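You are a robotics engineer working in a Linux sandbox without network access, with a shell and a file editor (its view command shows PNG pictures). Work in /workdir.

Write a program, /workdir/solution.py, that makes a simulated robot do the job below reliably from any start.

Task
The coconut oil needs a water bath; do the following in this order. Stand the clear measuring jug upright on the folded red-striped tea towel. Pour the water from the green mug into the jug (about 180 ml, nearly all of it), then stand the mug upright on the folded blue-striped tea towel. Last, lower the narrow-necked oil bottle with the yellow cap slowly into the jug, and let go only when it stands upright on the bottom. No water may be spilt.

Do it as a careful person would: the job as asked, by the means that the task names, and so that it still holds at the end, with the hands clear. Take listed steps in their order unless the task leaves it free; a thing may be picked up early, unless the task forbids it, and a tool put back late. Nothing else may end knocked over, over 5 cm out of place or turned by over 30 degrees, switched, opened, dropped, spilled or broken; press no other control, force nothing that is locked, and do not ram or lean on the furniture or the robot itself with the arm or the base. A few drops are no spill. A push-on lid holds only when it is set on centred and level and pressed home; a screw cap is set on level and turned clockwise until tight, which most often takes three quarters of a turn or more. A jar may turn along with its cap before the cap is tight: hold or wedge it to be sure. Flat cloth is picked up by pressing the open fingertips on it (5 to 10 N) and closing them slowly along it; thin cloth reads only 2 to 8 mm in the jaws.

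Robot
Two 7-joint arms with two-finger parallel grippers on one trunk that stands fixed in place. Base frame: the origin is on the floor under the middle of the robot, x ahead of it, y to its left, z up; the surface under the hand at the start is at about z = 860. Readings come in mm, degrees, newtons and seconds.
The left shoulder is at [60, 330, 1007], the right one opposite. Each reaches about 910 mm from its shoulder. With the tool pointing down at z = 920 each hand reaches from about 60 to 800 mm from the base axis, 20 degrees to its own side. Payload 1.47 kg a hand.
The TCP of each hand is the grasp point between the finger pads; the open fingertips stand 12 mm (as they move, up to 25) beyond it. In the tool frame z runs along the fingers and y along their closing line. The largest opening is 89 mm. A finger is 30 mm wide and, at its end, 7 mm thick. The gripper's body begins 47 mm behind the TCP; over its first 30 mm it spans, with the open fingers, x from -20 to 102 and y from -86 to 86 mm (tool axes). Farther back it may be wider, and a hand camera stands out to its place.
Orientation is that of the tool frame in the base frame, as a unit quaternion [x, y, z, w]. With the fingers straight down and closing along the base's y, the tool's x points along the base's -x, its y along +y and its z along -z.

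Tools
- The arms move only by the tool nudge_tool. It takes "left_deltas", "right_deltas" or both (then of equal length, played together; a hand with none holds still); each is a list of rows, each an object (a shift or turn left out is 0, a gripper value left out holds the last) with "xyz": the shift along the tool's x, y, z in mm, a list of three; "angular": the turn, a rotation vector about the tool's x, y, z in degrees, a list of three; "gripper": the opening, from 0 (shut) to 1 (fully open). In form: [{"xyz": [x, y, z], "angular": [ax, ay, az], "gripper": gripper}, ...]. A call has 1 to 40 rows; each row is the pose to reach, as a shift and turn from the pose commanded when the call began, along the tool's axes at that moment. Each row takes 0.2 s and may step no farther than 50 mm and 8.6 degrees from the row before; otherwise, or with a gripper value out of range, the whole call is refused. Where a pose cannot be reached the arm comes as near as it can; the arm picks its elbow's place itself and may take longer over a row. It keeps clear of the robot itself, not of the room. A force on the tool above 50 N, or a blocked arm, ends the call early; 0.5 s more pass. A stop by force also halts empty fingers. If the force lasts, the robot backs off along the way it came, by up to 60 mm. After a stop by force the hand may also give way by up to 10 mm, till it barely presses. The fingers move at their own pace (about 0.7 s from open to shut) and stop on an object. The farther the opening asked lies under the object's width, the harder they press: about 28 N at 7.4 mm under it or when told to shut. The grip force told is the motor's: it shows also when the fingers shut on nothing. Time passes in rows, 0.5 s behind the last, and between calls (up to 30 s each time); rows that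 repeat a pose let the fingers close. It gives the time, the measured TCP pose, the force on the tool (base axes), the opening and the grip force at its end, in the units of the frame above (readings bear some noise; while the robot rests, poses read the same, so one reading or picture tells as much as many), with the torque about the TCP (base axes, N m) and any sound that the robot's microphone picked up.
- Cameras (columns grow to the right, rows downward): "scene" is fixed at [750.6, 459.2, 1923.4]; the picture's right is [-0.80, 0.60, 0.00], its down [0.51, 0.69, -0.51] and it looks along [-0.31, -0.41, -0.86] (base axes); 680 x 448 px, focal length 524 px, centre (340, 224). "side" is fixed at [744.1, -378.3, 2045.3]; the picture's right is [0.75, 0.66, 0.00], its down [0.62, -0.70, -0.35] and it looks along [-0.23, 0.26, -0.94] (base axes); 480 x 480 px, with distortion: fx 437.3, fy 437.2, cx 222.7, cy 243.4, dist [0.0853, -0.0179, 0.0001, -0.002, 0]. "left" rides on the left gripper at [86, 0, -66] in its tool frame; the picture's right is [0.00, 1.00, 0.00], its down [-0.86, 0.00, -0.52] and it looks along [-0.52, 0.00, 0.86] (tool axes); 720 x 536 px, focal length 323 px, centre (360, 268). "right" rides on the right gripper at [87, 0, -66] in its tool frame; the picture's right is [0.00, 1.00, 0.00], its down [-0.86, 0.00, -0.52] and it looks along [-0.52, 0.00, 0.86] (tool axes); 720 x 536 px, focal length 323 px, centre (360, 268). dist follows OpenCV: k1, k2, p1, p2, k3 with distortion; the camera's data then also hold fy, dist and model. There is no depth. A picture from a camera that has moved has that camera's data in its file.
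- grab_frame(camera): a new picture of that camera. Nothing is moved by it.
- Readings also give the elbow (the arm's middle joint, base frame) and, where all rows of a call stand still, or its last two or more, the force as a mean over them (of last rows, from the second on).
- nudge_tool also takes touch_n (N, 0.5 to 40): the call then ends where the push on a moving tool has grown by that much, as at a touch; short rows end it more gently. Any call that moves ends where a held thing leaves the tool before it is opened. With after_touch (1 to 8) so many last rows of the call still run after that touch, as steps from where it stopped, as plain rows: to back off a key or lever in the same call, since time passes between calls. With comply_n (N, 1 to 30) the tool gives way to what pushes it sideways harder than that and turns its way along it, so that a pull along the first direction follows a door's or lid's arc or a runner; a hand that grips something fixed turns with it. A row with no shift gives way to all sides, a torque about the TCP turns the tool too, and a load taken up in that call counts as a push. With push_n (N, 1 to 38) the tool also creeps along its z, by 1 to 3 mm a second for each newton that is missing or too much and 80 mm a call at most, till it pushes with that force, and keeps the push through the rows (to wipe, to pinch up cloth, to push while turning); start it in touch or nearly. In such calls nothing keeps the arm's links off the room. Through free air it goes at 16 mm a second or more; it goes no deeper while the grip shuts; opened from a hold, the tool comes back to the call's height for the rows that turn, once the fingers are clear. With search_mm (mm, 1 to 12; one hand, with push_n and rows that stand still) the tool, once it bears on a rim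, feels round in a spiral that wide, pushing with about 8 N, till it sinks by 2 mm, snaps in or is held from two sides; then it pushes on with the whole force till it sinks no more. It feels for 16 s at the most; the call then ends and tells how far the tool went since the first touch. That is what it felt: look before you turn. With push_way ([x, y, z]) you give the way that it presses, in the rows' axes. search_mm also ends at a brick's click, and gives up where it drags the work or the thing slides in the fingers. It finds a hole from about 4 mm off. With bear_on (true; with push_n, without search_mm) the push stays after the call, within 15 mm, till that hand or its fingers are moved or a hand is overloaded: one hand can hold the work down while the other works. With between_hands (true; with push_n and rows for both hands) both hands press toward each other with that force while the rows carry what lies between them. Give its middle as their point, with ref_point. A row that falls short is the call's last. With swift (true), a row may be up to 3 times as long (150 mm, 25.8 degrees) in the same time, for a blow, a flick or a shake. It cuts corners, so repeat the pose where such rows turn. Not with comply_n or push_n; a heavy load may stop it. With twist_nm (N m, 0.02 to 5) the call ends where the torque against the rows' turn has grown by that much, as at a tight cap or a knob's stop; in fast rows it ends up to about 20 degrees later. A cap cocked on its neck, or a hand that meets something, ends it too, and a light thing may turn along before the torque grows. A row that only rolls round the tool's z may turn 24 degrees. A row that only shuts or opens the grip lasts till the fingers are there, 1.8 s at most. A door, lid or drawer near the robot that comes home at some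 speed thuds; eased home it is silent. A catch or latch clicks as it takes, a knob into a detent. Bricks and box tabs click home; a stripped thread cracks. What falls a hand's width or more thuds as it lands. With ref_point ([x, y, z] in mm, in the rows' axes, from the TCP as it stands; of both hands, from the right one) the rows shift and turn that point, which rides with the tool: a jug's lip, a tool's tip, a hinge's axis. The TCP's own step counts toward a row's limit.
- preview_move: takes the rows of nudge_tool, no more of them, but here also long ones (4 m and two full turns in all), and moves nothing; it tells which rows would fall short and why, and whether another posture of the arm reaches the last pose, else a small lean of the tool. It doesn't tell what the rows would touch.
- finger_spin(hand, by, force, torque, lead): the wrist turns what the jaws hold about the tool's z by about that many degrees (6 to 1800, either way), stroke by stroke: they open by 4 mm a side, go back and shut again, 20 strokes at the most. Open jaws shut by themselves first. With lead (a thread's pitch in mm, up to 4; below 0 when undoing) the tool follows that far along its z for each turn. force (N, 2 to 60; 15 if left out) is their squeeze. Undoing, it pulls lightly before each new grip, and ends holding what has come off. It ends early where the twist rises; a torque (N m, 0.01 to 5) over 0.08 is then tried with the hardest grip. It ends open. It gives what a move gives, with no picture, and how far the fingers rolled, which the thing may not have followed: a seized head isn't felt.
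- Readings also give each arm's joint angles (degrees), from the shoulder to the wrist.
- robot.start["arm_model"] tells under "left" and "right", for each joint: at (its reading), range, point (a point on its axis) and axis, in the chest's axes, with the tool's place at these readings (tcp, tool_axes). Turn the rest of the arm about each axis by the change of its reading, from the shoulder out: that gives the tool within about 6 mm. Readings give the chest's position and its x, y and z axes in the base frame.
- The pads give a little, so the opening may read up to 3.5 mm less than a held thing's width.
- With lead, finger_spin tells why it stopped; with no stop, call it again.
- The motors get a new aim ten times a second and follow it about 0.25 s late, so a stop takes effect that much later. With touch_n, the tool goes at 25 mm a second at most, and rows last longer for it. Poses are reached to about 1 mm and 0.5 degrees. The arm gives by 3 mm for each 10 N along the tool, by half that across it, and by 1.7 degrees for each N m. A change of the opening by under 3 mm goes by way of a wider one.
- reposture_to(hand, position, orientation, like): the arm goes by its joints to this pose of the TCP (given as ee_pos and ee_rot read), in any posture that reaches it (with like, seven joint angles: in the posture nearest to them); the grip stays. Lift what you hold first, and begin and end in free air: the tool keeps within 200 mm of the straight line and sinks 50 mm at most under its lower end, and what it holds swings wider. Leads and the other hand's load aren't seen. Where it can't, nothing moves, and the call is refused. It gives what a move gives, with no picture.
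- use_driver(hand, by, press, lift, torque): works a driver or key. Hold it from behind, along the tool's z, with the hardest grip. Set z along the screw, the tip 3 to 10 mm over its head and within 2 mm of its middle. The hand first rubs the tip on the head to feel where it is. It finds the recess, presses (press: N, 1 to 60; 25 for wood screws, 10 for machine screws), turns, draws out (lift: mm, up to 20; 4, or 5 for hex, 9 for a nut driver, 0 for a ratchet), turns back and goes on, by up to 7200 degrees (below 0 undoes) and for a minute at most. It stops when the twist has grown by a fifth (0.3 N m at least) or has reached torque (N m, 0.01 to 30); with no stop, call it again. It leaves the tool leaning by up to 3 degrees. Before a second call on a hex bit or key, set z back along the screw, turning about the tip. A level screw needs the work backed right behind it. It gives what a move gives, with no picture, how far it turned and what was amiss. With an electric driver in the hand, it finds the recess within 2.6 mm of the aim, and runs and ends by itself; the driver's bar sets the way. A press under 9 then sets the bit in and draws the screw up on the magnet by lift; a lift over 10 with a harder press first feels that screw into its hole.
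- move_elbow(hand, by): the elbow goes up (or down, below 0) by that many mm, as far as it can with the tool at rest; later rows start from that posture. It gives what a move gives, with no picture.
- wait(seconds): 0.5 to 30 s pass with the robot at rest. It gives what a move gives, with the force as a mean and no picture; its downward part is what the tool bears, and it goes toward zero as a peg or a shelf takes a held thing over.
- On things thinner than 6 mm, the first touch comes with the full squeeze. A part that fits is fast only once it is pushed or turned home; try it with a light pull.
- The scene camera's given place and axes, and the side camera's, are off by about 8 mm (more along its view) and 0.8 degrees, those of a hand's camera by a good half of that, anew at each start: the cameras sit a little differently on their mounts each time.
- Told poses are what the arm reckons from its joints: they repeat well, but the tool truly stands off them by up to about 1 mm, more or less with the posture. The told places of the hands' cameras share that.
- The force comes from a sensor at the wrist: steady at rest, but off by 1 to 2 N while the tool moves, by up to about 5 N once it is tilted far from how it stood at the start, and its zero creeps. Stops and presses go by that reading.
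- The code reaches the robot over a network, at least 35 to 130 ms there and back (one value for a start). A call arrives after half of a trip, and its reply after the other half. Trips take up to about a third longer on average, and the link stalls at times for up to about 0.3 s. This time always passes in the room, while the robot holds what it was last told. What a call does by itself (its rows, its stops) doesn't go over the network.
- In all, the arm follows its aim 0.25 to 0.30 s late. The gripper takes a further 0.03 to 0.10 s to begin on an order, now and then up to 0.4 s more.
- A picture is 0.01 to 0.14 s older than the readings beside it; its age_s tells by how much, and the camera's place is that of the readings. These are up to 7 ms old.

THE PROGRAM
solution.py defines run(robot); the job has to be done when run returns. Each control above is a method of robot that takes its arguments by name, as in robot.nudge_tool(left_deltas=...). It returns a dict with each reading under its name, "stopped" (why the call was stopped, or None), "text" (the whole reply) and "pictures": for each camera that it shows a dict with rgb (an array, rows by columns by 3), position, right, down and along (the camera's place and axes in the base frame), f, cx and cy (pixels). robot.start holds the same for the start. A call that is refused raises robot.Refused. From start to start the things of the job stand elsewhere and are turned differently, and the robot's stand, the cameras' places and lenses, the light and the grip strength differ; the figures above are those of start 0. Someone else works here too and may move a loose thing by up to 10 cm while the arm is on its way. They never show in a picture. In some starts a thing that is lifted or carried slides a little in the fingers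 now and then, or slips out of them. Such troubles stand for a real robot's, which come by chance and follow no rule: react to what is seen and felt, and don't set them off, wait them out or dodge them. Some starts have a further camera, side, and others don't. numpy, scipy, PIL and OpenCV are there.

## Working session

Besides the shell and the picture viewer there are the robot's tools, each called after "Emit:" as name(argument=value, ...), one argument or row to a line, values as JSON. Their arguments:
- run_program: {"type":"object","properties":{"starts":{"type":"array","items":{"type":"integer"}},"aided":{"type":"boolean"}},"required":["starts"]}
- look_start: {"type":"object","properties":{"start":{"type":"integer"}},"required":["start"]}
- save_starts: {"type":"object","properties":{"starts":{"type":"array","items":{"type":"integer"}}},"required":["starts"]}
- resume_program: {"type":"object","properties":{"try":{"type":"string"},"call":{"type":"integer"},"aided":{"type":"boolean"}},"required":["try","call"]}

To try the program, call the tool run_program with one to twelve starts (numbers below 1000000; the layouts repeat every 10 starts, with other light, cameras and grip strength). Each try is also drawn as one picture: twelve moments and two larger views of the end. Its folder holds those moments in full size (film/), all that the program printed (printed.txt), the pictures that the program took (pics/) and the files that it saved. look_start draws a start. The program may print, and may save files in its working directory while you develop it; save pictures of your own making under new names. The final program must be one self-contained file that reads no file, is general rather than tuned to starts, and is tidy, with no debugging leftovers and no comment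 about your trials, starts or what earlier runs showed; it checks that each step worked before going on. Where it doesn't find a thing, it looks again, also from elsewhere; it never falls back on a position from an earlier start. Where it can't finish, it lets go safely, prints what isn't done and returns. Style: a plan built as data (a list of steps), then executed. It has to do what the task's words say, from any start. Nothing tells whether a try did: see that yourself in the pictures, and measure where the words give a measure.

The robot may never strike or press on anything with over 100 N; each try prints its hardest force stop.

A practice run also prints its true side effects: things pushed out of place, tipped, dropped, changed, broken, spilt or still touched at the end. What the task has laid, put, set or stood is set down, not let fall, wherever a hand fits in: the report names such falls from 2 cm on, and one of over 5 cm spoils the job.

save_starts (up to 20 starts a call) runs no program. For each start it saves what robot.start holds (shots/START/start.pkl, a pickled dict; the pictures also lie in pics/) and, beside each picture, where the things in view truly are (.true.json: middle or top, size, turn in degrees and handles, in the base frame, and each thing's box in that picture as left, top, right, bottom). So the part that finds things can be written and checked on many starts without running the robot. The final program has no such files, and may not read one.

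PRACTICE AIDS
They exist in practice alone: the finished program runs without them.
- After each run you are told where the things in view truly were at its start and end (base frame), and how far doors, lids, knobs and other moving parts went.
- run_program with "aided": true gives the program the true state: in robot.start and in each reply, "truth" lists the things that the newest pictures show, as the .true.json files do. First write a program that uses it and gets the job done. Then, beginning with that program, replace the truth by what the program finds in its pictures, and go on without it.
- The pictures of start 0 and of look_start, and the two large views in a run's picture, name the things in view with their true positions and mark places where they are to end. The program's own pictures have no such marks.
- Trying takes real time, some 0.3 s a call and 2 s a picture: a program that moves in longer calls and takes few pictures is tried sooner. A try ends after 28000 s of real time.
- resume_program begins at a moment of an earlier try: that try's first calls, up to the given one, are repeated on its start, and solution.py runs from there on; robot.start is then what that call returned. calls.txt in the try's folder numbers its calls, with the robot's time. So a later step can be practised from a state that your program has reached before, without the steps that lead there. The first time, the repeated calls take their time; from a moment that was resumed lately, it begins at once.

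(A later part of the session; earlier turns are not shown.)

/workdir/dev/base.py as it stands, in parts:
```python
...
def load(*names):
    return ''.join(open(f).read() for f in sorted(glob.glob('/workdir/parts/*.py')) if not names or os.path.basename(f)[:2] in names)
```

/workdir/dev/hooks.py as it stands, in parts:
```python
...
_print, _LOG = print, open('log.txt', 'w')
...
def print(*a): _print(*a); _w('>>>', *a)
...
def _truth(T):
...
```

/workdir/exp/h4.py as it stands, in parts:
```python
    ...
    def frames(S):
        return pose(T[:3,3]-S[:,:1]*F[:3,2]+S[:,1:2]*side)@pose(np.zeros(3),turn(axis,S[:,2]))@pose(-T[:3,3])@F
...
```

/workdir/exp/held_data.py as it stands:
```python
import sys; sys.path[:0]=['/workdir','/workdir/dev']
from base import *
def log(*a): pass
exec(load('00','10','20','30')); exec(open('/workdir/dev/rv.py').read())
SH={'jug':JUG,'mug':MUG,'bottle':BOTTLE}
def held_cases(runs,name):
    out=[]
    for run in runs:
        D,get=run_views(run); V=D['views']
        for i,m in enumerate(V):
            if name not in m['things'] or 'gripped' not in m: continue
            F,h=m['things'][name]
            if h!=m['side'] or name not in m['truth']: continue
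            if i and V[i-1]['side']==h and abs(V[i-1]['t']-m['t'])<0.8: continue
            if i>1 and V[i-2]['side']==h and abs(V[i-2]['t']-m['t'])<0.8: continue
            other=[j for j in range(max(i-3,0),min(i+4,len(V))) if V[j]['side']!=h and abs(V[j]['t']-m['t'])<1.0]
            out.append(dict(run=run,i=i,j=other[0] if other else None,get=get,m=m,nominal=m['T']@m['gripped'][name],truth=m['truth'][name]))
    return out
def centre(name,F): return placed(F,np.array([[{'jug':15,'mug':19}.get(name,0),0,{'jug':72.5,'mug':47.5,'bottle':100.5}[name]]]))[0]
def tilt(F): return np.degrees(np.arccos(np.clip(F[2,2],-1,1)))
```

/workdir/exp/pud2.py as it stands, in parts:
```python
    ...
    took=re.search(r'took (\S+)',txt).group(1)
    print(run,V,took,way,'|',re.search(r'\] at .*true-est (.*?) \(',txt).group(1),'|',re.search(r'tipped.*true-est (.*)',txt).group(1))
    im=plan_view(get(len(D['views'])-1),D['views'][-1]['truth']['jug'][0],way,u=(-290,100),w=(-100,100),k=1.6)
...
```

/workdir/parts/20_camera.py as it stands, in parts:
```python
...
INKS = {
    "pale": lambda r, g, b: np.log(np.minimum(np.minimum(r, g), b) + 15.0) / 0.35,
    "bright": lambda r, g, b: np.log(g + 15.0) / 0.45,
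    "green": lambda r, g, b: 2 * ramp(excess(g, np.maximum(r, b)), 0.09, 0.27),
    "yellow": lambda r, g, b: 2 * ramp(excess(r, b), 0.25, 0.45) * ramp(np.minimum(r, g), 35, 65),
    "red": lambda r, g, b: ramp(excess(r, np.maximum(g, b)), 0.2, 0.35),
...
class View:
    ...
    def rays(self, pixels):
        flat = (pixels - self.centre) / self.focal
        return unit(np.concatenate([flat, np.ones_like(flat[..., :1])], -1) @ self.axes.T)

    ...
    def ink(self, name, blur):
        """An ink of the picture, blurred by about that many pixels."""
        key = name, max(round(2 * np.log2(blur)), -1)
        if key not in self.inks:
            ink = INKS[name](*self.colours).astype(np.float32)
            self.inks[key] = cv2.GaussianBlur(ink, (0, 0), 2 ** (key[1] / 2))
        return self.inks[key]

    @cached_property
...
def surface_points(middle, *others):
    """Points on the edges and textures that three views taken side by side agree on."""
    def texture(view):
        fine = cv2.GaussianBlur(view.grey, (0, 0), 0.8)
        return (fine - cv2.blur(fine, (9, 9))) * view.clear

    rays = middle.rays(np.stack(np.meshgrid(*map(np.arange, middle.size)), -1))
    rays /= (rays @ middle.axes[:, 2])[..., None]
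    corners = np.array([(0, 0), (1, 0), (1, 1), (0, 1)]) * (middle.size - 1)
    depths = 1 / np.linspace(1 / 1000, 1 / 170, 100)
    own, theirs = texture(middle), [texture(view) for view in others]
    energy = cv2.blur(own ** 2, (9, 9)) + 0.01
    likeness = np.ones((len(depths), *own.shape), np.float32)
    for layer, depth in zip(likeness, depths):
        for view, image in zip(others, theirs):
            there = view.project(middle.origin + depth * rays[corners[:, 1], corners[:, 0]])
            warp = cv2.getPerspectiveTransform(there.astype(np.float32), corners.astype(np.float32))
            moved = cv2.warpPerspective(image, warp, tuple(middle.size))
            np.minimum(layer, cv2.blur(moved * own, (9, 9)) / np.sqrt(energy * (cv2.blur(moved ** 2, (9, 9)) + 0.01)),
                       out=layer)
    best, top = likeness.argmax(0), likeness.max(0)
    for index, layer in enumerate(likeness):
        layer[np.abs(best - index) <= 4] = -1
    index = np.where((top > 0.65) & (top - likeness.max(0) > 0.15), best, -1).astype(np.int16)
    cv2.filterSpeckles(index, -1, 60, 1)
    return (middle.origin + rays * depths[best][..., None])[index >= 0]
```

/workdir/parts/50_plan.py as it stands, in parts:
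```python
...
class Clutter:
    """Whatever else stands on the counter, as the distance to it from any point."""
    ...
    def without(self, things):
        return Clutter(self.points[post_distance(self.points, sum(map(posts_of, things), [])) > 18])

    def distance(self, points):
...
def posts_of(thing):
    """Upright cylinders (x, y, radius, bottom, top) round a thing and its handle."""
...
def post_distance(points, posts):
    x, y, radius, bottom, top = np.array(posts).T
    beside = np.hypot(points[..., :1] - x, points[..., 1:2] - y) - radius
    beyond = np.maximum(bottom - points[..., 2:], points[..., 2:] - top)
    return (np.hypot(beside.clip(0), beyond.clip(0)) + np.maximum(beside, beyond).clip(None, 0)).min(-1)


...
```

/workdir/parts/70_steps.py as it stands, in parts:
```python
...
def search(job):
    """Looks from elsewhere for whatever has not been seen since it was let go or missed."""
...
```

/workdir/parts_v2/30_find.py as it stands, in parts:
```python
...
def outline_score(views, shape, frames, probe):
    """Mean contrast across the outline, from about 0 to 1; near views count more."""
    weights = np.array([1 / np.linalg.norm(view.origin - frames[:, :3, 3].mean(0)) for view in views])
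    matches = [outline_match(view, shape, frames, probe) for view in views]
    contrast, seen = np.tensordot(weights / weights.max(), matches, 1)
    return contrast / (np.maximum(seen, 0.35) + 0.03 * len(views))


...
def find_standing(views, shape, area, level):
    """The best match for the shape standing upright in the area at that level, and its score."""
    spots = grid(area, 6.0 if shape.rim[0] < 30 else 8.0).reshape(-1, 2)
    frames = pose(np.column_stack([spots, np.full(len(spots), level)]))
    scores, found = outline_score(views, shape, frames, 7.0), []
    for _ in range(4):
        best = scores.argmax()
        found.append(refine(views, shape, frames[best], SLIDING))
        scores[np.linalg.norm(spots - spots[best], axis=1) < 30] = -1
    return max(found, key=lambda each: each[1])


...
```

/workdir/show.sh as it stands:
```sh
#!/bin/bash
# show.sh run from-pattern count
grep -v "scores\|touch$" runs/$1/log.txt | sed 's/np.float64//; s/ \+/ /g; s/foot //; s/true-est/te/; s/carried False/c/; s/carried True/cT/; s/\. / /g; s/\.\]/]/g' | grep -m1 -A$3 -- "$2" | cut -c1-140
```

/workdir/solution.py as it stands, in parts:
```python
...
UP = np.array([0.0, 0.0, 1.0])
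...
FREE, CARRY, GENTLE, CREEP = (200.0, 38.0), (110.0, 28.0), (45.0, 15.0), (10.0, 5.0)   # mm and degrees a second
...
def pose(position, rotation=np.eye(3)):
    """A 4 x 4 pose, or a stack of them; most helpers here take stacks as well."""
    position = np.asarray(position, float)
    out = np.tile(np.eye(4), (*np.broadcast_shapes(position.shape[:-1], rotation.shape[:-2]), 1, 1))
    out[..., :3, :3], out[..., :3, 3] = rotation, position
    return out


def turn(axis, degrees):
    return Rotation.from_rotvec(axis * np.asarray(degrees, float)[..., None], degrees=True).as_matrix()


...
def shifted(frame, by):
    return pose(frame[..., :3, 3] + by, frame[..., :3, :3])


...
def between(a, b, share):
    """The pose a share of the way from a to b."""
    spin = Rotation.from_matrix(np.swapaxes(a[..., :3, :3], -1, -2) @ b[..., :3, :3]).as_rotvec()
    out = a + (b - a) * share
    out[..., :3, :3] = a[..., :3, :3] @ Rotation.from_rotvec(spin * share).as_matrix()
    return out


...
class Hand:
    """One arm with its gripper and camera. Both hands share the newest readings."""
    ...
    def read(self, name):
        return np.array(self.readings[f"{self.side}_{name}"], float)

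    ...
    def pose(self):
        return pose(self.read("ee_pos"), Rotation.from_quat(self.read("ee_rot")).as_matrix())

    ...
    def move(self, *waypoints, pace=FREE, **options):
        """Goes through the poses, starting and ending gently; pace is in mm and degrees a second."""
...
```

```bash
cd /workdir && for s in 10 11 15 16 17 18 19 14; do echo "== $s"; grep " grip \|TRUTH\|>>>\|poured\|NOTE" runs/015_start$s/log.txt | sed 's/np.float64//g; s/ \+/ /g; s/foot //; s/true-est/te/' | python3 -c "
import sys,re
last=None
for l in sys.stdin:
    if ' grip ' in l:
        m=re.search(r'\(\(([\d.e-]+)\), \(([\d.e-]+)\)\)',l); d,a=float(m[1]),float(m[2])
        te=[abs(float(x)) for x in re.search(r'te \[(.*?)\]',l)[1].split()]
        if last is None or abs(d-last)>2.5 or max(te)>4: print(l[:m.start()],round(d,1),round(a,1))
        last=d
    elif 'NOTE' in l: print(l[:110].rstrip())
    else: print(l[:130].rstrip())
" | grep -v "out of reach" ; done
```

```text
== 10
[108s #58 v21] grip jug [475. 88. 888.] tilt 0 | te [ 0.6 0.8 -2.3] tilt 0 0.63  2.0 0.0
[170s #99 v34] grip mug [ 530. -527. 861.] tilt 0 | te [-0.3 0.4 -0.9] tilt 0 0.94  23.0 0.2
>>> pour the mug's water into the jug: the mug slid in the fingers
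[235s #144 v44] grip mug [ 529. -531. 885.] tilt 0 | te [ 0.3 -1.1 -0.4] tilt 0 0.93  0.1 0.3
[267s #164 v53] poured [(192.66055045871562)]
[279s #169 v56] grip mug [ 495. 38. 1044.] tilt 4 | te [ 0.4 0.6 -1.1] tilt 4 0.94  4.6 6.8
 TRUTH #197 mug [497.1 34.6 860. ] -> [522.4 -53.2 860. ] yaw -55.0 -> -56.0 tilt 0
>>> stand the mug on the blue towel: the mug has been moved
[366s #220 v66] grip mug [521. -54. 862.] tilt 1 | te [-0.1 -0.5 -1.5] tilt 0 0.97  22.8 0.8
>>> stand the mug on the blue towel: the mug slid in the fingers
[435s #268 v76] grip mug [525. -57. 885.] tilt 2 | te [-1.1 0.2 -0.7] tilt 0 0.98  3.8 2.0
 TRUTH #271 blue [513. 342. 859.] -> [506. 382. 859.] yaw 121.0 -> 121.0 tilt 0
>>> stand the mug on the blue towel: the mug slipped out of the fingers
>>> Not done: look for what is missing; stand the jug on the red towel; pour the mug's water into the jug; stand the mug on the bl
>>> real 2164 cpu 43
== 11
[103s #57 v21] grip jug [591. 103. 884.] tilt 0 | te [-1.8 -0.1 0.9] tilt 1 0.67  1.0 0.0
[203s #119 v43] poured [(198.7767584097859)]
>>> All is done.
>>> real 1803 cpu 34
== 15
[113s #61 v21] grip jug [392. 144. 885.] tilt 0 | te [ 1.4 0.2 -0.3] tilt 0 0.55  0.0 0.0
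[191s #114 v41] grip mug [ 498. -189. 1056.] tilt 21 | te [-1.5 -0.1 -0.4] tilt 21 0.94  3.7 9.7
[198s #119 v43] grip mug [ 509. -199. 1114.] tilt 99 | te [-0.4 -0.5 -1.9] tilt 97 0.91  8.4 19.0
[210s #123 v43] poured [(190.62181447502547)]
[284s #162 v52] grip mug [387. 144. 885.] tilt 1 | te [ 2.1 -0.3 -1.1] tilt 0 0.93  1.2 1.5
[302s #178 v58] grip mug [433. 422. 877.] tilt 3 | te [ 4.4 -1.7 0.5] tilt 1 0.84  1.7 2.4
>>> All is done.
>>> real 1837 cpu 37
== 16
[105s #59 v21] grip jug [498. 75. 886.] tilt 0 | te [ 0.6 0.8 -1.1] tilt 0 0.59  1.0 0.0
[211s #120 v43] poured [(193.6799184505607)]
[222s #125 v46] grip mug [ 372. 37. 1044.] tilt 3 | te [ 1.6 0. -0.1] tilt 3 0.94  8.3 6.3
[282s #158 v52] grip mug [378. 36. 885.] tilt 0 | te [-1.3 0.9 -0.4] tilt 1 0.95  0.3 0.7
>>> All is done.
>>> real 1824 cpu 35
== 17
[105s #57 v21] grip jug [439. 92. 886.] tilt 0 | te [-0.2 0.1 -0.9] tilt 0 0.60  1.0 0.0
[208s #119 v43] poured [(203.87359836901123)]
[434s #265 v77] grip bottle [ 730. -147. 882.] tilt 0 | te [-0.3 -0.1 2.9] tilt 0 0.89  3.3 0.0
[439s #269 v80] grip bottle [ 560. -165. 1055.] tilt 0 | te [-0.1 -0.5 4.2] tilt 0 0.87  4.3 0.0
>>> All is done.
>>> real 2166 cpu 37
== 18
[117s #60 v21] grip jug [372. 110. 885.] tilt 0 | te [ 0.4 0.8 -0.9] tilt 1 0.54  0.0 0.0
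[187s #102 v34] grip mug [ 373. -492. 885.] tilt 2 | te [ 1.5 -0.1 -0.7] tilt 0 0.93  0.5 1.6
[223s #122 v43] poured [(194.69928644240574)]
[254s #137 v47] grip mug [370. 106. 867.] tilt 3 | te [-2. 1.4 -5.3] tilt 4 0.92  0.5 3.6
 TRUTH #138 mug [370.1 106.5 856. ] -> [367.1 107.5 860. ] yaw -20.0 -> -20.0 tilt 0
>>> All is done.
>>> real 1776 cpu 36
== 19
 TRUTH #52 jug [423.3 156.2 860. ] -> [390.1 249.3 860. ] yaw 99.0 -> 102.0 tilt 0
>>> stand the jug on the red towel: the jug has been moved
[137s #74 v25] grip jug [390. 250. 883.] tilt 0 | te [-1. -0.9 1.9] tilt 1 0.69  2.0 0.0
[199s #114 v38] grip mug [ 484. -407. 885.] tilt 0 | te [ 1.1 -0.6 0.6] tilt 0 0.86  0.6 0.0
[232s #134 v47] poured [(198.77675840978597)]
[322s #186 v61] grip mug [ 498. 399. 1035.] tilt 2 | te [-0.9 -0.6 -2.2] tilt 0 0.94  12.2 1.1
>>> stand the mug on the blue towel: the blue towel has been moved
[395s #240 v80] grip bottle [599. 40. 881.] tilt 0 | te [ 2.6 -1.5 4. ] tilt 0 0.89  4.6 0.0
[402s #248 v86] grip bottle [ 445. -91. 1055.] tilt 0 | te [ 2.2 -1.5 4.6] tilt 1 0.86  4.8 0.0
[420s #256 v87] grip bottle [445. -94. 876.] tilt 0 | te [ 2.1 -1.3 4.5] tilt 1 0.87  5.2 0.0
>>> All is done.
>>> real 1904 cpu 39
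== 14
[105s #56 v21] grip jug [468. 138. 885.] tilt 0 | te [0.5 0.6 0.3] tilt 1 0.57  0.0 0.0
```

```bash
cd /workdir && ./show.sh 015_start19 "STEP stand the mug" 75 | grep -v "handle\|towel red\|spot jug\|spot bottle" | tail -42; ./show.sh 015_start18 "STEP stand the mug" 24 | grep -v "handle\|towel red\|spot jug\|spot bottle"; for r in 015_start11 015_start15 015_start16 015_start17 015_start18 015_start19; do grep " carry \| grasp " runs/$r/log.txt | sed 's/np.float64//g' | cut -d']' -f2- | tr '\n' ';' | cut -c1-700; echo; done
```

```text
[253s #149 v51] down 0.94 True 
[270s #160 v53] spot mug [ 456.5 -316.4 860 ] yaw 0 0.68 ERR [-1 0.4 0 ]
[270s #160 v53] spot mug [ 456.3 -316.6 860 ] yaw 0 0.69 ERR [-1.2 0.2 0 ]
[270s #160 v53] towel blue [497 403 877] yaw 42 0.80 ERR [-3 2 18]
[270s #160 v53] grasp right mug 16 inf [ 456.5 -316.4 932.6] az 141 pitch 55 (0, -135) 
[286s #168 v55] spot mug [ 458.6 -315.4 860 ] yaw 0 0.75 ERR [1.1 1.4 0 ]
[286s #168 v55] spot mug [ 458.6 -315.3 860 ] yaw 0 0.75 ERR [1.1 1.5 0 ]
[286s #168 v55] towel blue [491 382 877] yaw 48 0.66 ERR [ -9 -19 18]
[286s #168 v55] grasp left mug 1 18.77 [ 458.6 -315.4 932.6] az -39 pitch 55 (0, 90) 
[297s #173 v56] spot mug [ 461 -317.7 860 ] yaw 0 0.77 ERR [ 3.5 -0.9 0 ]
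[301s #176 v57] spot mug [ 461.2 -319.2 860 ] yaw 0 0.81 ERR [ 3.7 -2.4 0 ]
[308s #179 v57] closed 77.20 27.9 [-0.2 -0.3 0.5] [0.1 0 0 ] 
[310s #180 v57] c 77.20 mug [ 462 -319 885] tilt 0 | te [-3.2 2.3 -0.6] tilt 0 
[310s #181 v58] grip mug [ 459 -317 885] tilt 0 | te [-1 0.4 -0.5] tilt 0 0.96 ((2.8533413943330137), np.float64(0.37041405417666506)) 
[310s #183 v60] towel blue [374 397 877] yaw 6 0.08 ERR [-126 -4 18]
[310s #183 v60] carry 12.35 (0, 90) 1047.00 
[322s #185 v60] c 77.70 mug [ 498 399 1046] tilt 0 | te [ -1.6 -1.5 -13 ] tilt 0 
[322s #186 v61] grip mug [ 498 399 1035] tilt 2 | te [-0.9 -0.6 -2.2] tilt 0 0.94 ((12.207478003862267), np.float64(1.1439382527001793)) 
[322s #188 v63] towel blue [491 382 877] yaw 48 0.65 ERR [ -9 -19 18]
[324s #189 v63] c 77.70 mug [ 499 399 1030] tilt 2 | te [-1 -0.2 -3 ] tilt 0 
[334s #198 v66] towel blue [492 386 877] yaw 48 0.76 ERR [ -8 -15 18]
>>> stand the mug on the blue towel: the blue towel has been moved
[334s #198 v66] STEP stand the mug on the blue towel 
[334s #199 v67] grip mug [ 499 399 1030] tilt 1 | te [-1.5 -0.9 -2.7] tilt 0 0.94 ((12.360772526310177), np.float64(0.9071934962330801)) 
[334s #199 v67] carry 1.30 (0, 0) 1029.76 
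[334s #201 v69] towel blue [490 387 877] yaw 48 0.72 ERR [-10 -14 18]
[334s #201 v69] carry 1.30 (0, 0) 1029.76 
[338s #202 v69] c 77.70 mug [ 492 386 1030] tilt 0 | te [-1.2 -1.3 -2.3] tilt 1 
[338s #203 v70] grip mug [ 492 386 1030] tilt 0 | te [-0.9 -1 -2.9] tilt 1 0.94 ((12.203170304034996), np.float64(1.2606070743423292)) 
[338s #205 v72] towel blue [490 387 877] yaw 48 0.72 ERR [-10 -14 18]
[340s #206 v72] c 77.70 mug [ 492 387 1031] tilt 0 | te [-1.5 -1.2 -3.3] tilt 1 
[348s #208 v72] c 77.70 mug [492 385 886] tilt 0 | te [-1.1 -0.7 -2.9] tilt 2 
[352s #211 v72] cT 77.70 mug [492 385 880] tilt 0 | te [-1.6 -1.1 -2.2] tilt 2 
[355s #213 v72] c 77.70 mug [493 385 880] tilt 0 | te [-0.9 -1 -3.2] tilt 2 
[357s #215 v73] grip mug [493 386 879] tilt 1 | te [-1.9 -2.2 -1.8] tilt 2 0.94 ((12.471183586614265), np.float64(0.00456740456862065)) 
[357s #215 v73] down 1.72 True 
[363s #220 v75] spot mug [489.7 385.5 877 ] yaw 0 0.65 ERR [-0.1 3.1 0 ]
[363s #220 v75] STEP lower the bottle into the jug 
[376s #228 v77] spot mug [490.7 385.6 877 ] yaw 0 0.64 ERR [0.9 3.2 0 ]
[376s #228 v77] towel blue [493 387 877] yaw 42 0.40 ERR [ -7 -13 18]
[376s #228 v77] grasp left bottle 16 3.29 [ 601.8 38.5 1064 ] az 135 pitch 65 (0, 0) 
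[393s #238 v79] closed 34.30 28.0 [0.1 0.2 0.8] [0 0.1 0 ] 
[228s #124 v44] STEP stand the mug on the blue towel 
[228s #125 v45] grip mug [ 400 -309 907] tilt 2 | te [ 0.6 0.7 -1.6] tilt 1 0.90 ((3.1728136284236856), np.float64(0.2546835040147701)) 
[228s #125 v45] carry inf (0, -135) 907.00 
[228s #125 v45] carry 11.51 (1, 0) 1047.00 
[235s #126 v45] c 77.50 mug [ 372 105 1047] tilt 0 | te [ 1.1 0.6 -1.3] tilt 2 
[235s #127 v46] grip mug [ 371 105 1047] tilt 1 | te [ 1.8 0.4 -1.1] tilt 2 0.92 ((3.654697264782849), np.float64(0.4273764512648796)) 
[237s #128 v46] c 77.50 mug [ 370 105 1047] tilt 0 | te [ 2 0.4 -1.6] tilt 2 
[246s #130 v46] c 77.20 mug [370 106 870] tilt 0 | te [ 0.1 0.7 -6.2] tilt 4 
[250s #133 v46] cT 77.20 mug [370 105 867] tilt 0 | te [-0.5 0.2 -5.7] tilt 4 
[253s #135 v46] c 77.20 mug [371 106 867] tilt 0 | te [-0.2 0.8 -6.3] tilt 4 
[254s #137 v47] grip mug [370 106 867] tilt 3 | te [-2 1.4 -5.3] tilt 4 0.92 ((0.47697728104678216), np.float64(3.5744230543039444)) 
[254s #137 v47] down 6.86 True 
 TRUTH #138 mug [370.1 106.5 856 ] -> [367.1 107.5 860 ] yaw -20.0 -> -20.0 tilt 0
[271s #146 v49] spot mug [366.7 106.9 860 ] yaw 0 0.72 ERR [-0.4 -0.6 0 ]
[271s #146 v49] spot mug [366.5 106.8 860 ] yaw 0 0.72 ERR [-0.6 -0.7 0 ]
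[271s #146 v49] towel blue [422 358 877] yaw 36 0.72 ERR [ 3 -15 18]
[271s #146 v49] grasp left mug 16 1.55 [366.7 106.9 919 ] az 160 pitch nan (0, 0) 
[281s #151 v50] spot mug [366.8 107.6 860 ] yaw 0 0.54 ERR [-0.3 0.1 0 ]
[284s #153 v51] spot mug [366.6 107.6 860 ] yaw 0 0.75 ERR [-0.5 0.1 0 ]
 grasp left jug 16 1.61 [554.1 144.7 982. ] az 42 pitch 86 (0, 0) ; carry 1.49 (0, 0) 907.00 ; grasp right mug 16 8.33 [ 422.3 -515.6  932.6] az 96 pitch 55 ((-65.0), 100, 26.0) ; carry 8.00 ((-65.00000000000001), 100, 26.0) 907.00 ; carry inf (0, -135) 907.00 ; carry 10.78 (0, 45) 1047.00 ; grasp left mug 16 1.46 [423.4  35.9 932.6] az 28 pitch 55 (0, 0) ; carry 1.36 (0, 0) 907.00 ; grasp right bottle 16 3.48 [ 659.4  -59.1 1064. ] az -150 pitch 65 (0, 0) ; carry 3.01 (0, 0) 907.00 ;

 grasp left jug 16 1.51 [407.8 195.2 982. ] az 164 pitch 86 (0, 0) ; carry 1.40 (0, 0) 907.00 ; grasp right mug 16 9.76 [ 520.9 -569.2  928.2] az 119 pitch 65 ((165.00000000000003), 140, 40.0) ; carry 9.48 ((165.00000000000003), 140, 40.0) 907.00 ; carry inf (0, -135) 907.52 ; carry 11.12 (0, 0) 1047.00 ; grasp left mug 16 1.50 [388.  143.1 932.6] az 159 pitch 55 (0, 0) ; carry 1.36 (0, 0) 907.00 ; grasp right bottle 16 7.40 [ 729.3  -96.3 1062. ] az 135 pitch 35 (0, 0) ; carry 5.94 (0, 0) 937.00 ;

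 grasp left jug 16 1.47 [494.8 131.2 982. ] az -178 pitch 86 (0, 0) ; carry 1.40 (0, 0) 907.00 ; grasp right mug 16 6.90 [ 376.9 -491.3  932.6] az -125 pitch 55 ((180.0), 120, 26.0) ; carry 6.94 ((180.0), 120, 26.0) 907.00 ; carry inf (0, -135) 907.00 ; carry 10.56 (0, 45) 1047.00 ; grasp left mug 16 1.54 [377.2  35.3 923.1] az 166 pitch 75 (0, 0) ; carry 1.39 (0, 0) 907.00 ; grasp right bottle 16 8.04 [ 728.8  -99.3 1062. ] az 135 pitch 35 (0, 0) ; carry 6.31 (0, 0) 937.00 ;

 grasp left jug 16 1.49 [447.9 146.2 982. ] az 171 pitch 86 (0, 0) ; carry 1.38 (0, 0) 907.00 ; grasp right mug 16 7.32 [ 508.2 -480.5  932.6] az 46 pitch 55 ((149.99999999999997), 100, 26.0) ; carry 6.65 ((149.99999999999997), 100, 26.0) 907.00 ; carry inf (0, -135) 907.00 ; carry 10.37 (7, 45) 1047.00 ; grasp right mug 16 2.46 [506.6   0.5 932.6] az -34 pitch 55 (0, 45) ; carry 1.81 (0, 45) 907.00 ; grasp right bottle 16 8.24 [ 729.6 -146.6 1064. ] az 150 pitch 50 (0, 0) ; carry 6.34 (0, 0) 937.00 ;

 grasp left jug 16 1.47 [401.2 154.8 982. ] az 149 pitch 86 (0, 0) ; carry 1.36 (0, 0) 907.00 ; grasp right mug 16 8.29 [ 372.9 -493.6  932.6] az 35 pitch 55 ((180.0), 160, 26.0) ; carry 7.32 ((180.0), 160, 26.0) 907.00 ; carry inf (0, -135) 907.00 ; carry 11.51 (1, 0) 1047.00 ; grasp left mug 16 1.55 [366.7 106.9 919. ] az 160 pitch nan (0, 0) ; carry 1.38 (0, 0) 907.00 ; grasp right bottle 16 10.04 [ 730. -101. 1064.] az 165 pitch 65 (0, 0) ; carry 7.30 (0, 0) 907.00 ;

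 grasp left jug 16 1.48 [377.  191.1 982. ] az 54 pitch 86 (0, 0) ; grasp left jug 16 1.59 [342.  221.1 982. ] az 123 pitch 86 (0, 0) ; carry 1.47 (0, 0) 907.00 ; grasp right mug 16 6.71 [ 485.  -407.8  932.6] az 159 pitch 55 ((180.0), 140, 26.0) ; carry 6.55 ((180.0), 140, 26.0) 907.00 ; carry inf (0, -135) 907.00 ; carry 3.97 (6, 0) 907.00 ; grasp right mug 16 inf [ 456.5 -316.4  932.6] az 141 pitch 55 (0, -135) ; grasp left mug 1 18.77 [ 458.6 -315.4  932.6] az -39 pitch 55 (0, 90) ; carry 12.35 (0, 90) 1047.00 ; carry 1.30 (0, 0) 1029.76 ; carry 1.30 (0, 0) 1029.76 ; grasp left bottle 16 3.29 [ 601.8   38.5 1064. ] az 135 pitch 65 (0, 0) ; carry 2.64 (0, 0) 907.00 ;
```

```bash
cd /workdir && cat exp/puddle.py; echo ----; cat exp/pud2.py; echo ----; cat dev/rv.py; cat dev/base.py
```

```text
exec(open('/workdir/exp/held_data.py').read())
def plan_view(v,c,way,u=(-260,120),w=(-110,110),k=2.0,z=860):
    U,W=np.meshgrid(np.arange(*u,1/k),np.arange(w[1],w[0],-1/k))
    P=np.r_[c[:2],z]+U[...,None]*heading(way)+W[...,None]*heading(way+90.)
    px=v.project(P); im=cv2.remap((255*(v.rgb[...,::-1]/255.)**.7).astype('u1'),px[...,0].astype('f4'),px[...,1].astype('f4'),cv2.INTER_CUBIC)
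    for a in range(-250,120,50): cv2.circle(im,(int((a-u[0])*k),int((w[1]-0)*k)),2,(0,255,255) if a else (0,0,255),-1)
    return im
if __name__=='__main__':
    ims=[]
    for run,way,idx in (('013_start3',120.,(59,63)),('013_start1',100.,(69,73))):
        D,get=run_views(run)
        ims.append(np.hstack([plan_view(get(i),D['views'][i]['truth']['jug'][0],way) for i in idx]))
    cv2.imwrite('/workdir/viz/a.png',np.vstack(ims))
----
exec(open('/workdir/exp/puddle.py').read().split('if __name__')[0])
import glob,os,re
runs=sorted(os.path.basename(p) for p in glob.glob(f'/workdir/runs/{sys.argv[1]}_*'))
rows=[]
for run in runs:
    txt=open(f'/workdir/runs/{run}/log.txt').read()
    V=re.search(r'VARIANT (.*)',txt).group(1); V=eval(V)
    if 'poured' not in txt: continue
    D,get=run_views(run); way=float(re.search(r'\] at .*\), (\d+),',txt).group(1))
    took=re.search(r'took (\S+)',txt).group(1)
    print(run,V,took,way,'|',re.search(r'\] at .*true-est (.*?) \(',txt).group(1),'|',re.search(r'tipped.*true-est (.*)',txt).group(1))
    im=plan_view(get(len(D['views'])-1),D['views'][-1]['truth']['jug'][0],way,u=(-290,100),w=(-100,100),k=1.6)
    cv2.putText(im,run[9:]+' '+' '.join(f'{k[:2]}{v}' for k,v in V.items()),(5,22),0,.7,(0,255,255),2)
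    rows.append((tuple(V.values()),im))
rows.sort(key=lambda r:r[0]); ims=[r[1] for r in rows]
while len(ims)%3: ims.append(0*ims[0])
cv2.imwrite('/workdir/viz/a.png',np.vstack([np.hstack(ims[i:i+3]) for i in range(0,len(ims),3)]))
----
# exec after load(): views of a run
import pickle, glob, json, os
def run_views(run):
    D = pickle.load(open(f'/workdir/runs/{run}/dev.pkl', 'rb'))
    files = sorted(f for f in glob.glob(f'/workdir/runs/{run}/pics/*.png') if not os.path.basename(f).startswith('000_'))
    files.sort(key=lambda f: int(os.path.basename(f).split('_')[0]))
    assert len(files) == len(D['views']), (len(files), len(D['views']))
    def get(i):
        m = D['views'][i]
        pic = dict(m['picture'], rgb=cv2.imread(files[i])[..., ::-1])
        v = View(pic, D['mount'][m['side']], m['boxes'], m['balls']); v.meta = m; v.file = files[i]
        return v
    return D, get
def draw(v, shape, frame, col=(0, 255, 255), im=None, up=1):
    if im is None: im = cv2.resize(v.rgb[..., ::-1], None, fx=up, fy=up, interpolation=cv2.INTER_CUBIC).copy()
    for c in (shape.foot, shape.rim):
        for p in (v.project(placed(frame, circle(*c, 40))) + .5) * up: cv2.circle(im, (int(p[0]), int(p[1])), 1, col, -1)
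    if shape.handle:
        for p in (v.project(placed(frame, shape.handle_line)) + .5) * up: cv2.circle(im, (int(p[0]), int(p[1])), 1, col, -1)
    return im
import glob, pickle, os
def load(*names):
    return ''.join(open(f).read() for f in sorted(glob.glob('/workdir/parts/*.py')) if not names or os.path.basename(f)[:2] in names)
```

```bash
cd /workdir && cat dev/resume.py; sed -n 264,274p runs/015_start10/calls.txt; python3 - <<'E'
import pickle,numpy as np
np.set_printoptions(precision=2,suppress=True)
D=pickle.load(open('runs/015_start10/dev.pkl','rb'))
for i in (75,76,77): m=D['views'][i]; print(m['side'],m['call'],m['T'],m['things']['mug'][0])
E
```

```text
def _restore(robot, name, view, poured=0.0):
    D = _pk.load(open(f'/workdir/runs/{name}/dev.pkl', 'rb')); m = D['views'][view]
    robot.start = {**D['start'], **robot.start}
    _D['truth'] = {**m['truth'], **_truth(robot.start.get('truth'))}
    def init(job, robot):
        _init(job, robot); _D['job'] = job
        H = {h.side: h for h in job.hands}
        for s in H: H[s].mount = D['mount'][s]
        job.towels = dict(m['towels']); job.pours = [poured] * (poured > 0); job.clutter = Clutter(D['points']); job.nearest = 424.0; _D['points'] = D['points']
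        for sh in (JUG, MUG, BOTTLE):
            F, h = m['things'][sh.name]; t = m['truth'][sh.name]
            job.things[sh] = x = Thing(sh, pose(F[:3, 3], turn(UP, t[1])), H.get(h), m['gripped'][sh.name], m['gripped'][sh.name], not h)
            x.evidence = handle_belief(x.frame, 3.0)
    Job.__init__ = init
264 428.2 s nudge_tool
265 431.7 s nudge_tool
266 432.9 s nudge_tool
267 434.7 s nudge_tool
268 434.8 s grab_frame
269 434.9 s grab_frame
270 435.0 s grab_frame
271 441.5 s nudge_tool
272 442.6 s wait
273 443.9 s nudge_tool
274 445.5 s nudge_tool
right 268 [[ -0.48   0.81   0.34 525.6 ]
 [  0.66   0.59  -0.46 -58.2 ]
 [ -0.58   0.    -0.82 957.2 ]
 [  0.     0.     0.     1.  ]] [[  0.59   0.81  -0.   525.79]
 [ -0.81   0.59   0.   -58.22]
 [  0.     0.     1.   884.59]
 [  0.     0.     0.     1.  ]]
left 269 [[   0.46   -0.71    0.54  340.2 ]
 [  -0.45   -0.71   -0.54  560.1 ]
 [   0.76    0.     -0.64 1280.  ]
 [   0.      0.      0.      1.  ]] [[  0.59   0.81  -0.02 525.04]
 [ -0.81   0.59   0.03 -57.18]
 [  0.04   0.     1.   884.59]
 [  0.     0.     0.     1.  ]]
right 270 [[ -0.48   0.81   0.34 525.6 ]
 [  0.66   0.59  -0.46 -58.2 ]
 [ -0.58   0.    -0.82 957.2 ]
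 [  0.     0.     0.     1.  ]] [[  0.59   0.81  -0.02 525.04]
 [ -0.81   0.59   0.03 -57.18]
 [  0.04   0.     1.   884.59]
 [  0.     0.     0.     1.  ]]
```

```bash
cd /workdir && cat parts/*.py dev/hooks.py > solution.py && cat >> solution.py <<'E'

def run(robot):
    hand = Hand(robot, 'right', dict(robot.start))
    def show(tag):
        r = robot.grab_frame(camera='right'); t = _truth(r['truth'])
        _print(tag, round(r['time_s'],1), hand.pose[:3, 3].round(), hand.width, hand.read('wrist_force'), {k: (v[0].round(), v[2]) for k, v in t.items() if k in ('mug', 'blue')})
    show('start')
    a = shifted(hand.pose, 22.4 * UP)
    b = pose((509, 343, a[2, 3]), turn(UP, 90.) @ a[:3, :3])
    hand.move(a, pace=CARRY); show('up')
    for k in range(1, 7):
        s = hand.move(between(a, b, k / 6), pace=CARRY); show(f'leg {k} {s}')
        if s: break
E
python3 -c "import ast;ast.parse(open('solution.py').read())"
```

```text
(no output)
```

Emit:
resume_program(
  try="015_start10",
  call=270,
  aided=true,
)

```text
start 10: the program crashed; ended at 435 s after 1 calls; force stops 0; side effects: mug green is still touched; picture: runs/016_start10/film.png
truly, at the start (base frame, mm): measuring jug middle [462.0, 93.0, 932.0], turned 162.0 degrees; folded tea towel middle [390.0, -186.0, 868.0], turned -29.0 degrees; mug middle [536.0, -550.0, 907.0], turned -74.0 degrees; folded tea towel middle [513.0, 342.0, 868.0], turned 121.0 degrees; oil bottle middle [730.0, -147.0, 960.0], turned -86.0 degrees; jug top [476.0, 89.0, 864.0], turned 162.0 degrees
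truly, at the end (base frame, mm): measuring jug middle [377.0, -181.0, 949.0], turned 162.0 degrees; folded tea towel middle [390.0, -188.0, 868.0], turned -29.0 degrees; mug middle [534.0, -71.0, 932.0], turned -55.0 degrees; folded tea towel middle [513.0, 342.0, 868.0], turned 121.0 degrees; oil bottle middle [730.0, -147.0, 960.0], turned -86.0 degrees; jug top [391.0, -186.0, 881.0], turned 162.0 degrees; small dip bowl middle [625.0, -186.0, 879.0], turned -84.0 degrees; oil bottle cap middle [730.0, -147.0, 1055.0], turned -86.0 degrees; tea cup middle [748.0, -249.0, 968.0], turned -176.0 degrees; tea cup middle [737.0, -262.0, 1068.0], turned -176.0 degrees; aluminium pot lid middle [818.0, 49.0, 983.0], turned -90.0 degrees; aluminium pot middle [818.0, 52.0, 927.0], turned -90.0 degrees; wide serving bowl middle [818.0, 52.0, 895.0], turned -90.0 degrees; chilli packet middle [829.0, -168.0, 929.0], turned -96.0 degrees; juice glass middle [758.0, -362.0, 977.0], turned -86.0 degrees; tea cup middle [860.0, -248.0, 969.0], turned -176.0 degrees
truly, parts that move: beater turns from 0 (shut) to 360 (open) degrees: -0 at the start, -0 to -0 on the way, -0 at the end
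Traceback (most recent call last):
  File "solution.py", line 1503, in run
    show('start')
    ~~~~^^^^^^^^^
  File "solution.py", line 1502, in show
    _print(tag, round(r['time_s'],1), hand.pose[:3, 3].round(), hand.width, hand.read('wrist_force'), {k: (v[0].round(), v[2]) for k, v in t.items() if k in ('mug', 'blue')})
                      ~^^^^^^^^^^
KeyError: 'time_s'
```

```bash
cd /workdir && sed -i "s/round(r\['time_s'\],1)/hand.readings.get('time_s')/" solution.py && tail -14 solution.py
```

```text
    print('real', round(_time.time() - _D['t0']), 'cpu', round(_time.process_time()))

def run(robot):
    hand = Hand(robot, 'right', dict(robot.start))
    def show(tag):
        r = robot.grab_frame(camera='right'); t = _truth(r['truth'])
        _print(tag, hand.readings.get('time_s'), hand.pose[:3, 3].round(), hand.width, hand.read('wrist_force'), {k: (v[0].round(), v[2]) for k, v in t.items() if k in ('mug', 'blue')})
    show('start')
    a = shifted(hand.pose, 22.4 * UP)
    b = pose((509, 343, a[2, 3]), turn(UP, 90.) @ a[:3, :3])
    hand.move(a, pace=CARRY); show('up')
    for k in range(1, 7):
        s = hand.move(between(a, b, k / 6), pace=CARRY); show(f'leg {k} {s}')
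        if s: break
```

Emit:
resume_program(
  try="015_start10",
  call=270,
  aided=true,
)

```text
start 10: the program ran to its end; ended at 450 s after 15 calls; force stops 0; side effects: none; picture: runs/017_start10/film.png
truly, at the start (base frame, mm): measuring jug middle [462.0, 93.0, 932.0], turned 162.0 degrees; folded tea towel middle [390.0, -186.0, 868.0], turned -29.0 degrees; mug middle [536.0, -550.0, 907.0], turned -74.0 degrees; folded tea towel middle [513.0, 342.0, 868.0], turned 121.0 degrees; oil bottle middle [730.0, -147.0, 960.0], turned -86.0 degrees; jug top [476.0, 89.0, 864.0], turned 162.0 degrees
truly, at the end (base frame, mm): measuring jug middle [377.0, -181.0, 949.0], turned 162.0 degrees; folded tea towel middle [390.0, -188.0, 868.0], turned -29.0 degrees; mug middle [535.0, -70.0, 907.0], turned -51.0 degrees; folded tea towel middle [513.0, 342.0, 868.0], turned 121.0 degrees; oil bottle middle [730.0, -147.0, 960.0], turned -86.0 degrees; jug top [391.0, -186.0, 881.0], turned 162.0 degrees; grinder jar middle [809.0, 342.0, 921.0], turned -142.0 degrees; grinder jar lid middle [830.0, 358.0, 1001.0], turned -142.0 degrees; beater middle [830.0, 358.0, 896.0], turned to -0.0 degrees (shut 0.0, open 360.0); grinder speed dial middle [648.0, 690.0, 922.0], turned to 0.0 degrees (shut 0.0, open 120.0); drive coupler middle [750.0, 690.0, 1013.0], turned to 0.0 degrees (shut 0.0, open 360.0); mixer grinder middle [750.0, 690.0, 943.0], turned -90.0 degrees; aluminium pot lid middle [818.0, 49.0, 983.0], turned -90.0 degrees; aluminium pot middle [818.0, 52.0, 927.0], turned -90.0 degrees; wide serving bowl middle [818.0, 52.0, 895.0], turned -90.0 degrees
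truly, parts that move: beater turns from 0 (shut) to 360 (open) degrees: -0 at the start, -0 to -0 on the way, -0 at the end; grinder speed dial turns from 0 (shut) to 120 (open) degrees: 0 at the start, 0 to 0 on the way, 0 at the end; drive coupler turns from 0 (shut) to 360 (open) degrees: 0 at the start, 0 to 0 on the way, 0 at the end
start 435.0 [526. -58. 957.] 77.1 [ 0.8  0.9 -2.7] {'mug': (array([523., -55., 885.]), 0), 'blue': (array([513., 342., 859.]), 0)}
up 437.3 [525. -58. 980.] 0.0 [0.4 1.1 0.4] {'mug': (array([523., -56., 860.]), 0), 'blue': (array([513., 342., 859.]), 0)}
leg 1 None 439.4 [523.   8. 980.] 0.0 [0.7 1.3 0.1] {'mug': (array([523., -55., 860.]), 0), 'blue': (array([513., 342., 859.]), 0)}
leg 2 None 441.4 [520.  75. 980.] 0.0 [0.1 0.6 0.5] {'mug': (array([523., -55., 860.]), 0), 'blue': (array([513., 342., 859.]), 0)}
leg 3 None 443.5 [518. 143. 979.] 0.0 [0.4 0.8 0.3] {'mug': (array([523., -55., 860.]), 0), 'blue': (array([513., 342., 859.]), 0)}
leg 4 None 445.6 [514. 209. 980.] 0.0 [0.7 0.9 0.2] {'mug': (array([523., -55., 860.]), 0), 'blue': (array([513., 342., 859.]), 0)}
leg 5 None 447.7 [512. 276. 980.] 0.0 [0.1 0.8 0.3] {'mug': (array([523., -55., 860.]), 0), 'blue': (array([513., 342., 859.]), 0)}
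leg 6 None 449.8 [508. 343. 979.] 0.0 [0.1 0.7 0. ] {'mug': (array([523., -55., 860.]), 0), 'blue': (array([513., 342., 859.]), 0)}
```

```bash
cd /workdir && python3 - <<'E'
import re
def sub(path, old, new):
    s=open(path).read(); assert s.count(old)==1,(path,old,s.count(old)); open(path,'w').write(s.replace(old,new))
sub('parts/20_camera.py','''        if key not in self.inks:
            ink = INKS[name](*self.colours).astype(np.float32)
''','''        if key not in self.inks:
            if len(self.inks) >= 4:
                del self.inks[next(iter(self.inks))]
            ink = INKS[name](*self.colours).astype(np.float32)
''')
sub('parts/20_camera.py','''    likeness = np.ones((len(depths), *own.shape), np.float32)
    for layer, depth in zip(likeness, depths):
        for view''','''    percents, best, top = [], np.zeros(own.shape, np.int16), np.full(own.shape, -1.0, np.float32)
    for index, depth in enumerate(depths):
        likeness = np.ones_like(top)
        for view''')
sub('parts/20_camera.py','''            np.minimum(layer, cv2.blur(moved * own, (9, 9)) / np.sqrt(energy * (cv2.blur(moved ** 2, (9, 9)) + 0.01)),
                       out=layer)
    best, top = likeness.argmax(0), likeness.max(0)
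    for index, layer in enumerate(likeness):
        layer[np.abs(best - index) <= 4] = -1
    index = np.where((top > 0.65) & (top - likeness.max(0) > 0.15), best, -1).astype(np.int16)
    cv2.filterSpeckles(index, -1, 60, 1)
    return (middle.origin + rays * depths[best][..., None])[index >= 0]''','''            scale = np.sqrt(energy * (cv2.blur(moved ** 2, (9, 9)) + 0.01))
            likeness = np.minimum(likeness, cv2.blur(moved * own, (9, 9)) / scale)
        best[likeness > top], top = index, np.maximum(top, likeness)
        percents.append(np.round(100 * likeness).astype(np.int8))
    sure = top > 0.65
    for index, percent in enumerate(percents):
        sure &= (np.abs(best - index) <= 4) | (percent < 100 * top - 15)
    kept = np.where(sure, best, -1).astype(np.int16)
    cv2.filterSpeckles(kept, -1, 60, 1)
    return (middle.origin + rays[kept >= 0] * depths[best[kept >= 0], None]).astype(np.float32)''')
sub('parts/30_find.py','''    scores, found = outline_score(views, shape, frames, 7.0), []
''','''    scores, found, batches = np.empty(len(frames)), [], 1 + len(frames) // 2500
    for batch in range(batches):
        scores[batch::batches] = outline_score(views, shape, frames[batch::batches], 7.0)
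''')
sub('parts/50_plan.py','''        return Clutter(self.points[post_distance(self.points, sum(map(posts_of, things), [])) > 18])
''','''        apart = [post_distance(self.points, [post]) > 18 for thing in things for post in posts_of(thing)]
        return Clutter(self.points[np.all(apart, axis=0)])
''')
E
sed -i 's/^post_distance.*//' exp/mem.py; python3 exp/mem.py
```

```text
imports now 93 peak 93 cpu 0.5
pkl now 98 peak 98 cpu 0.5
views now 169 peak 169 cpu 0.7
(array([  0.09563144,   0.53579908, -13.41139563,   0.42879795,
         0.10784374,  -0.07306826]), 2592)
calib now 249 peak 276 cpu 3.7
stereo now 268 peak 276 cpu 5.6
[112628, 104625]
views now 274 peak 276 cpu 5.8
(array([-2.07280507,  0.92097135, -2.63602324, -0.22863521,  0.17594674,
        0.49901997]), 1798)
calib now 270 peak 324 cpu 9.5
stereo now 305 peak 324 cpu 11.5
[112628, 104625, 99972, 84964]
0.8037373423576355
towel now 307 peak 324 cpu 11.7
0.7620617747306824
towel now 307 peak 324 cpu 11.9
0.7473577163724976
jug now 310 peak 324 cpu 13.0
0.6600803607420938
mug now 318 peak 324 cpu 14.3
0.7656043261710883
bottle now 319 peak 324 cpu 16.2
clutter now 346 peak 400 cpu 16.4
```

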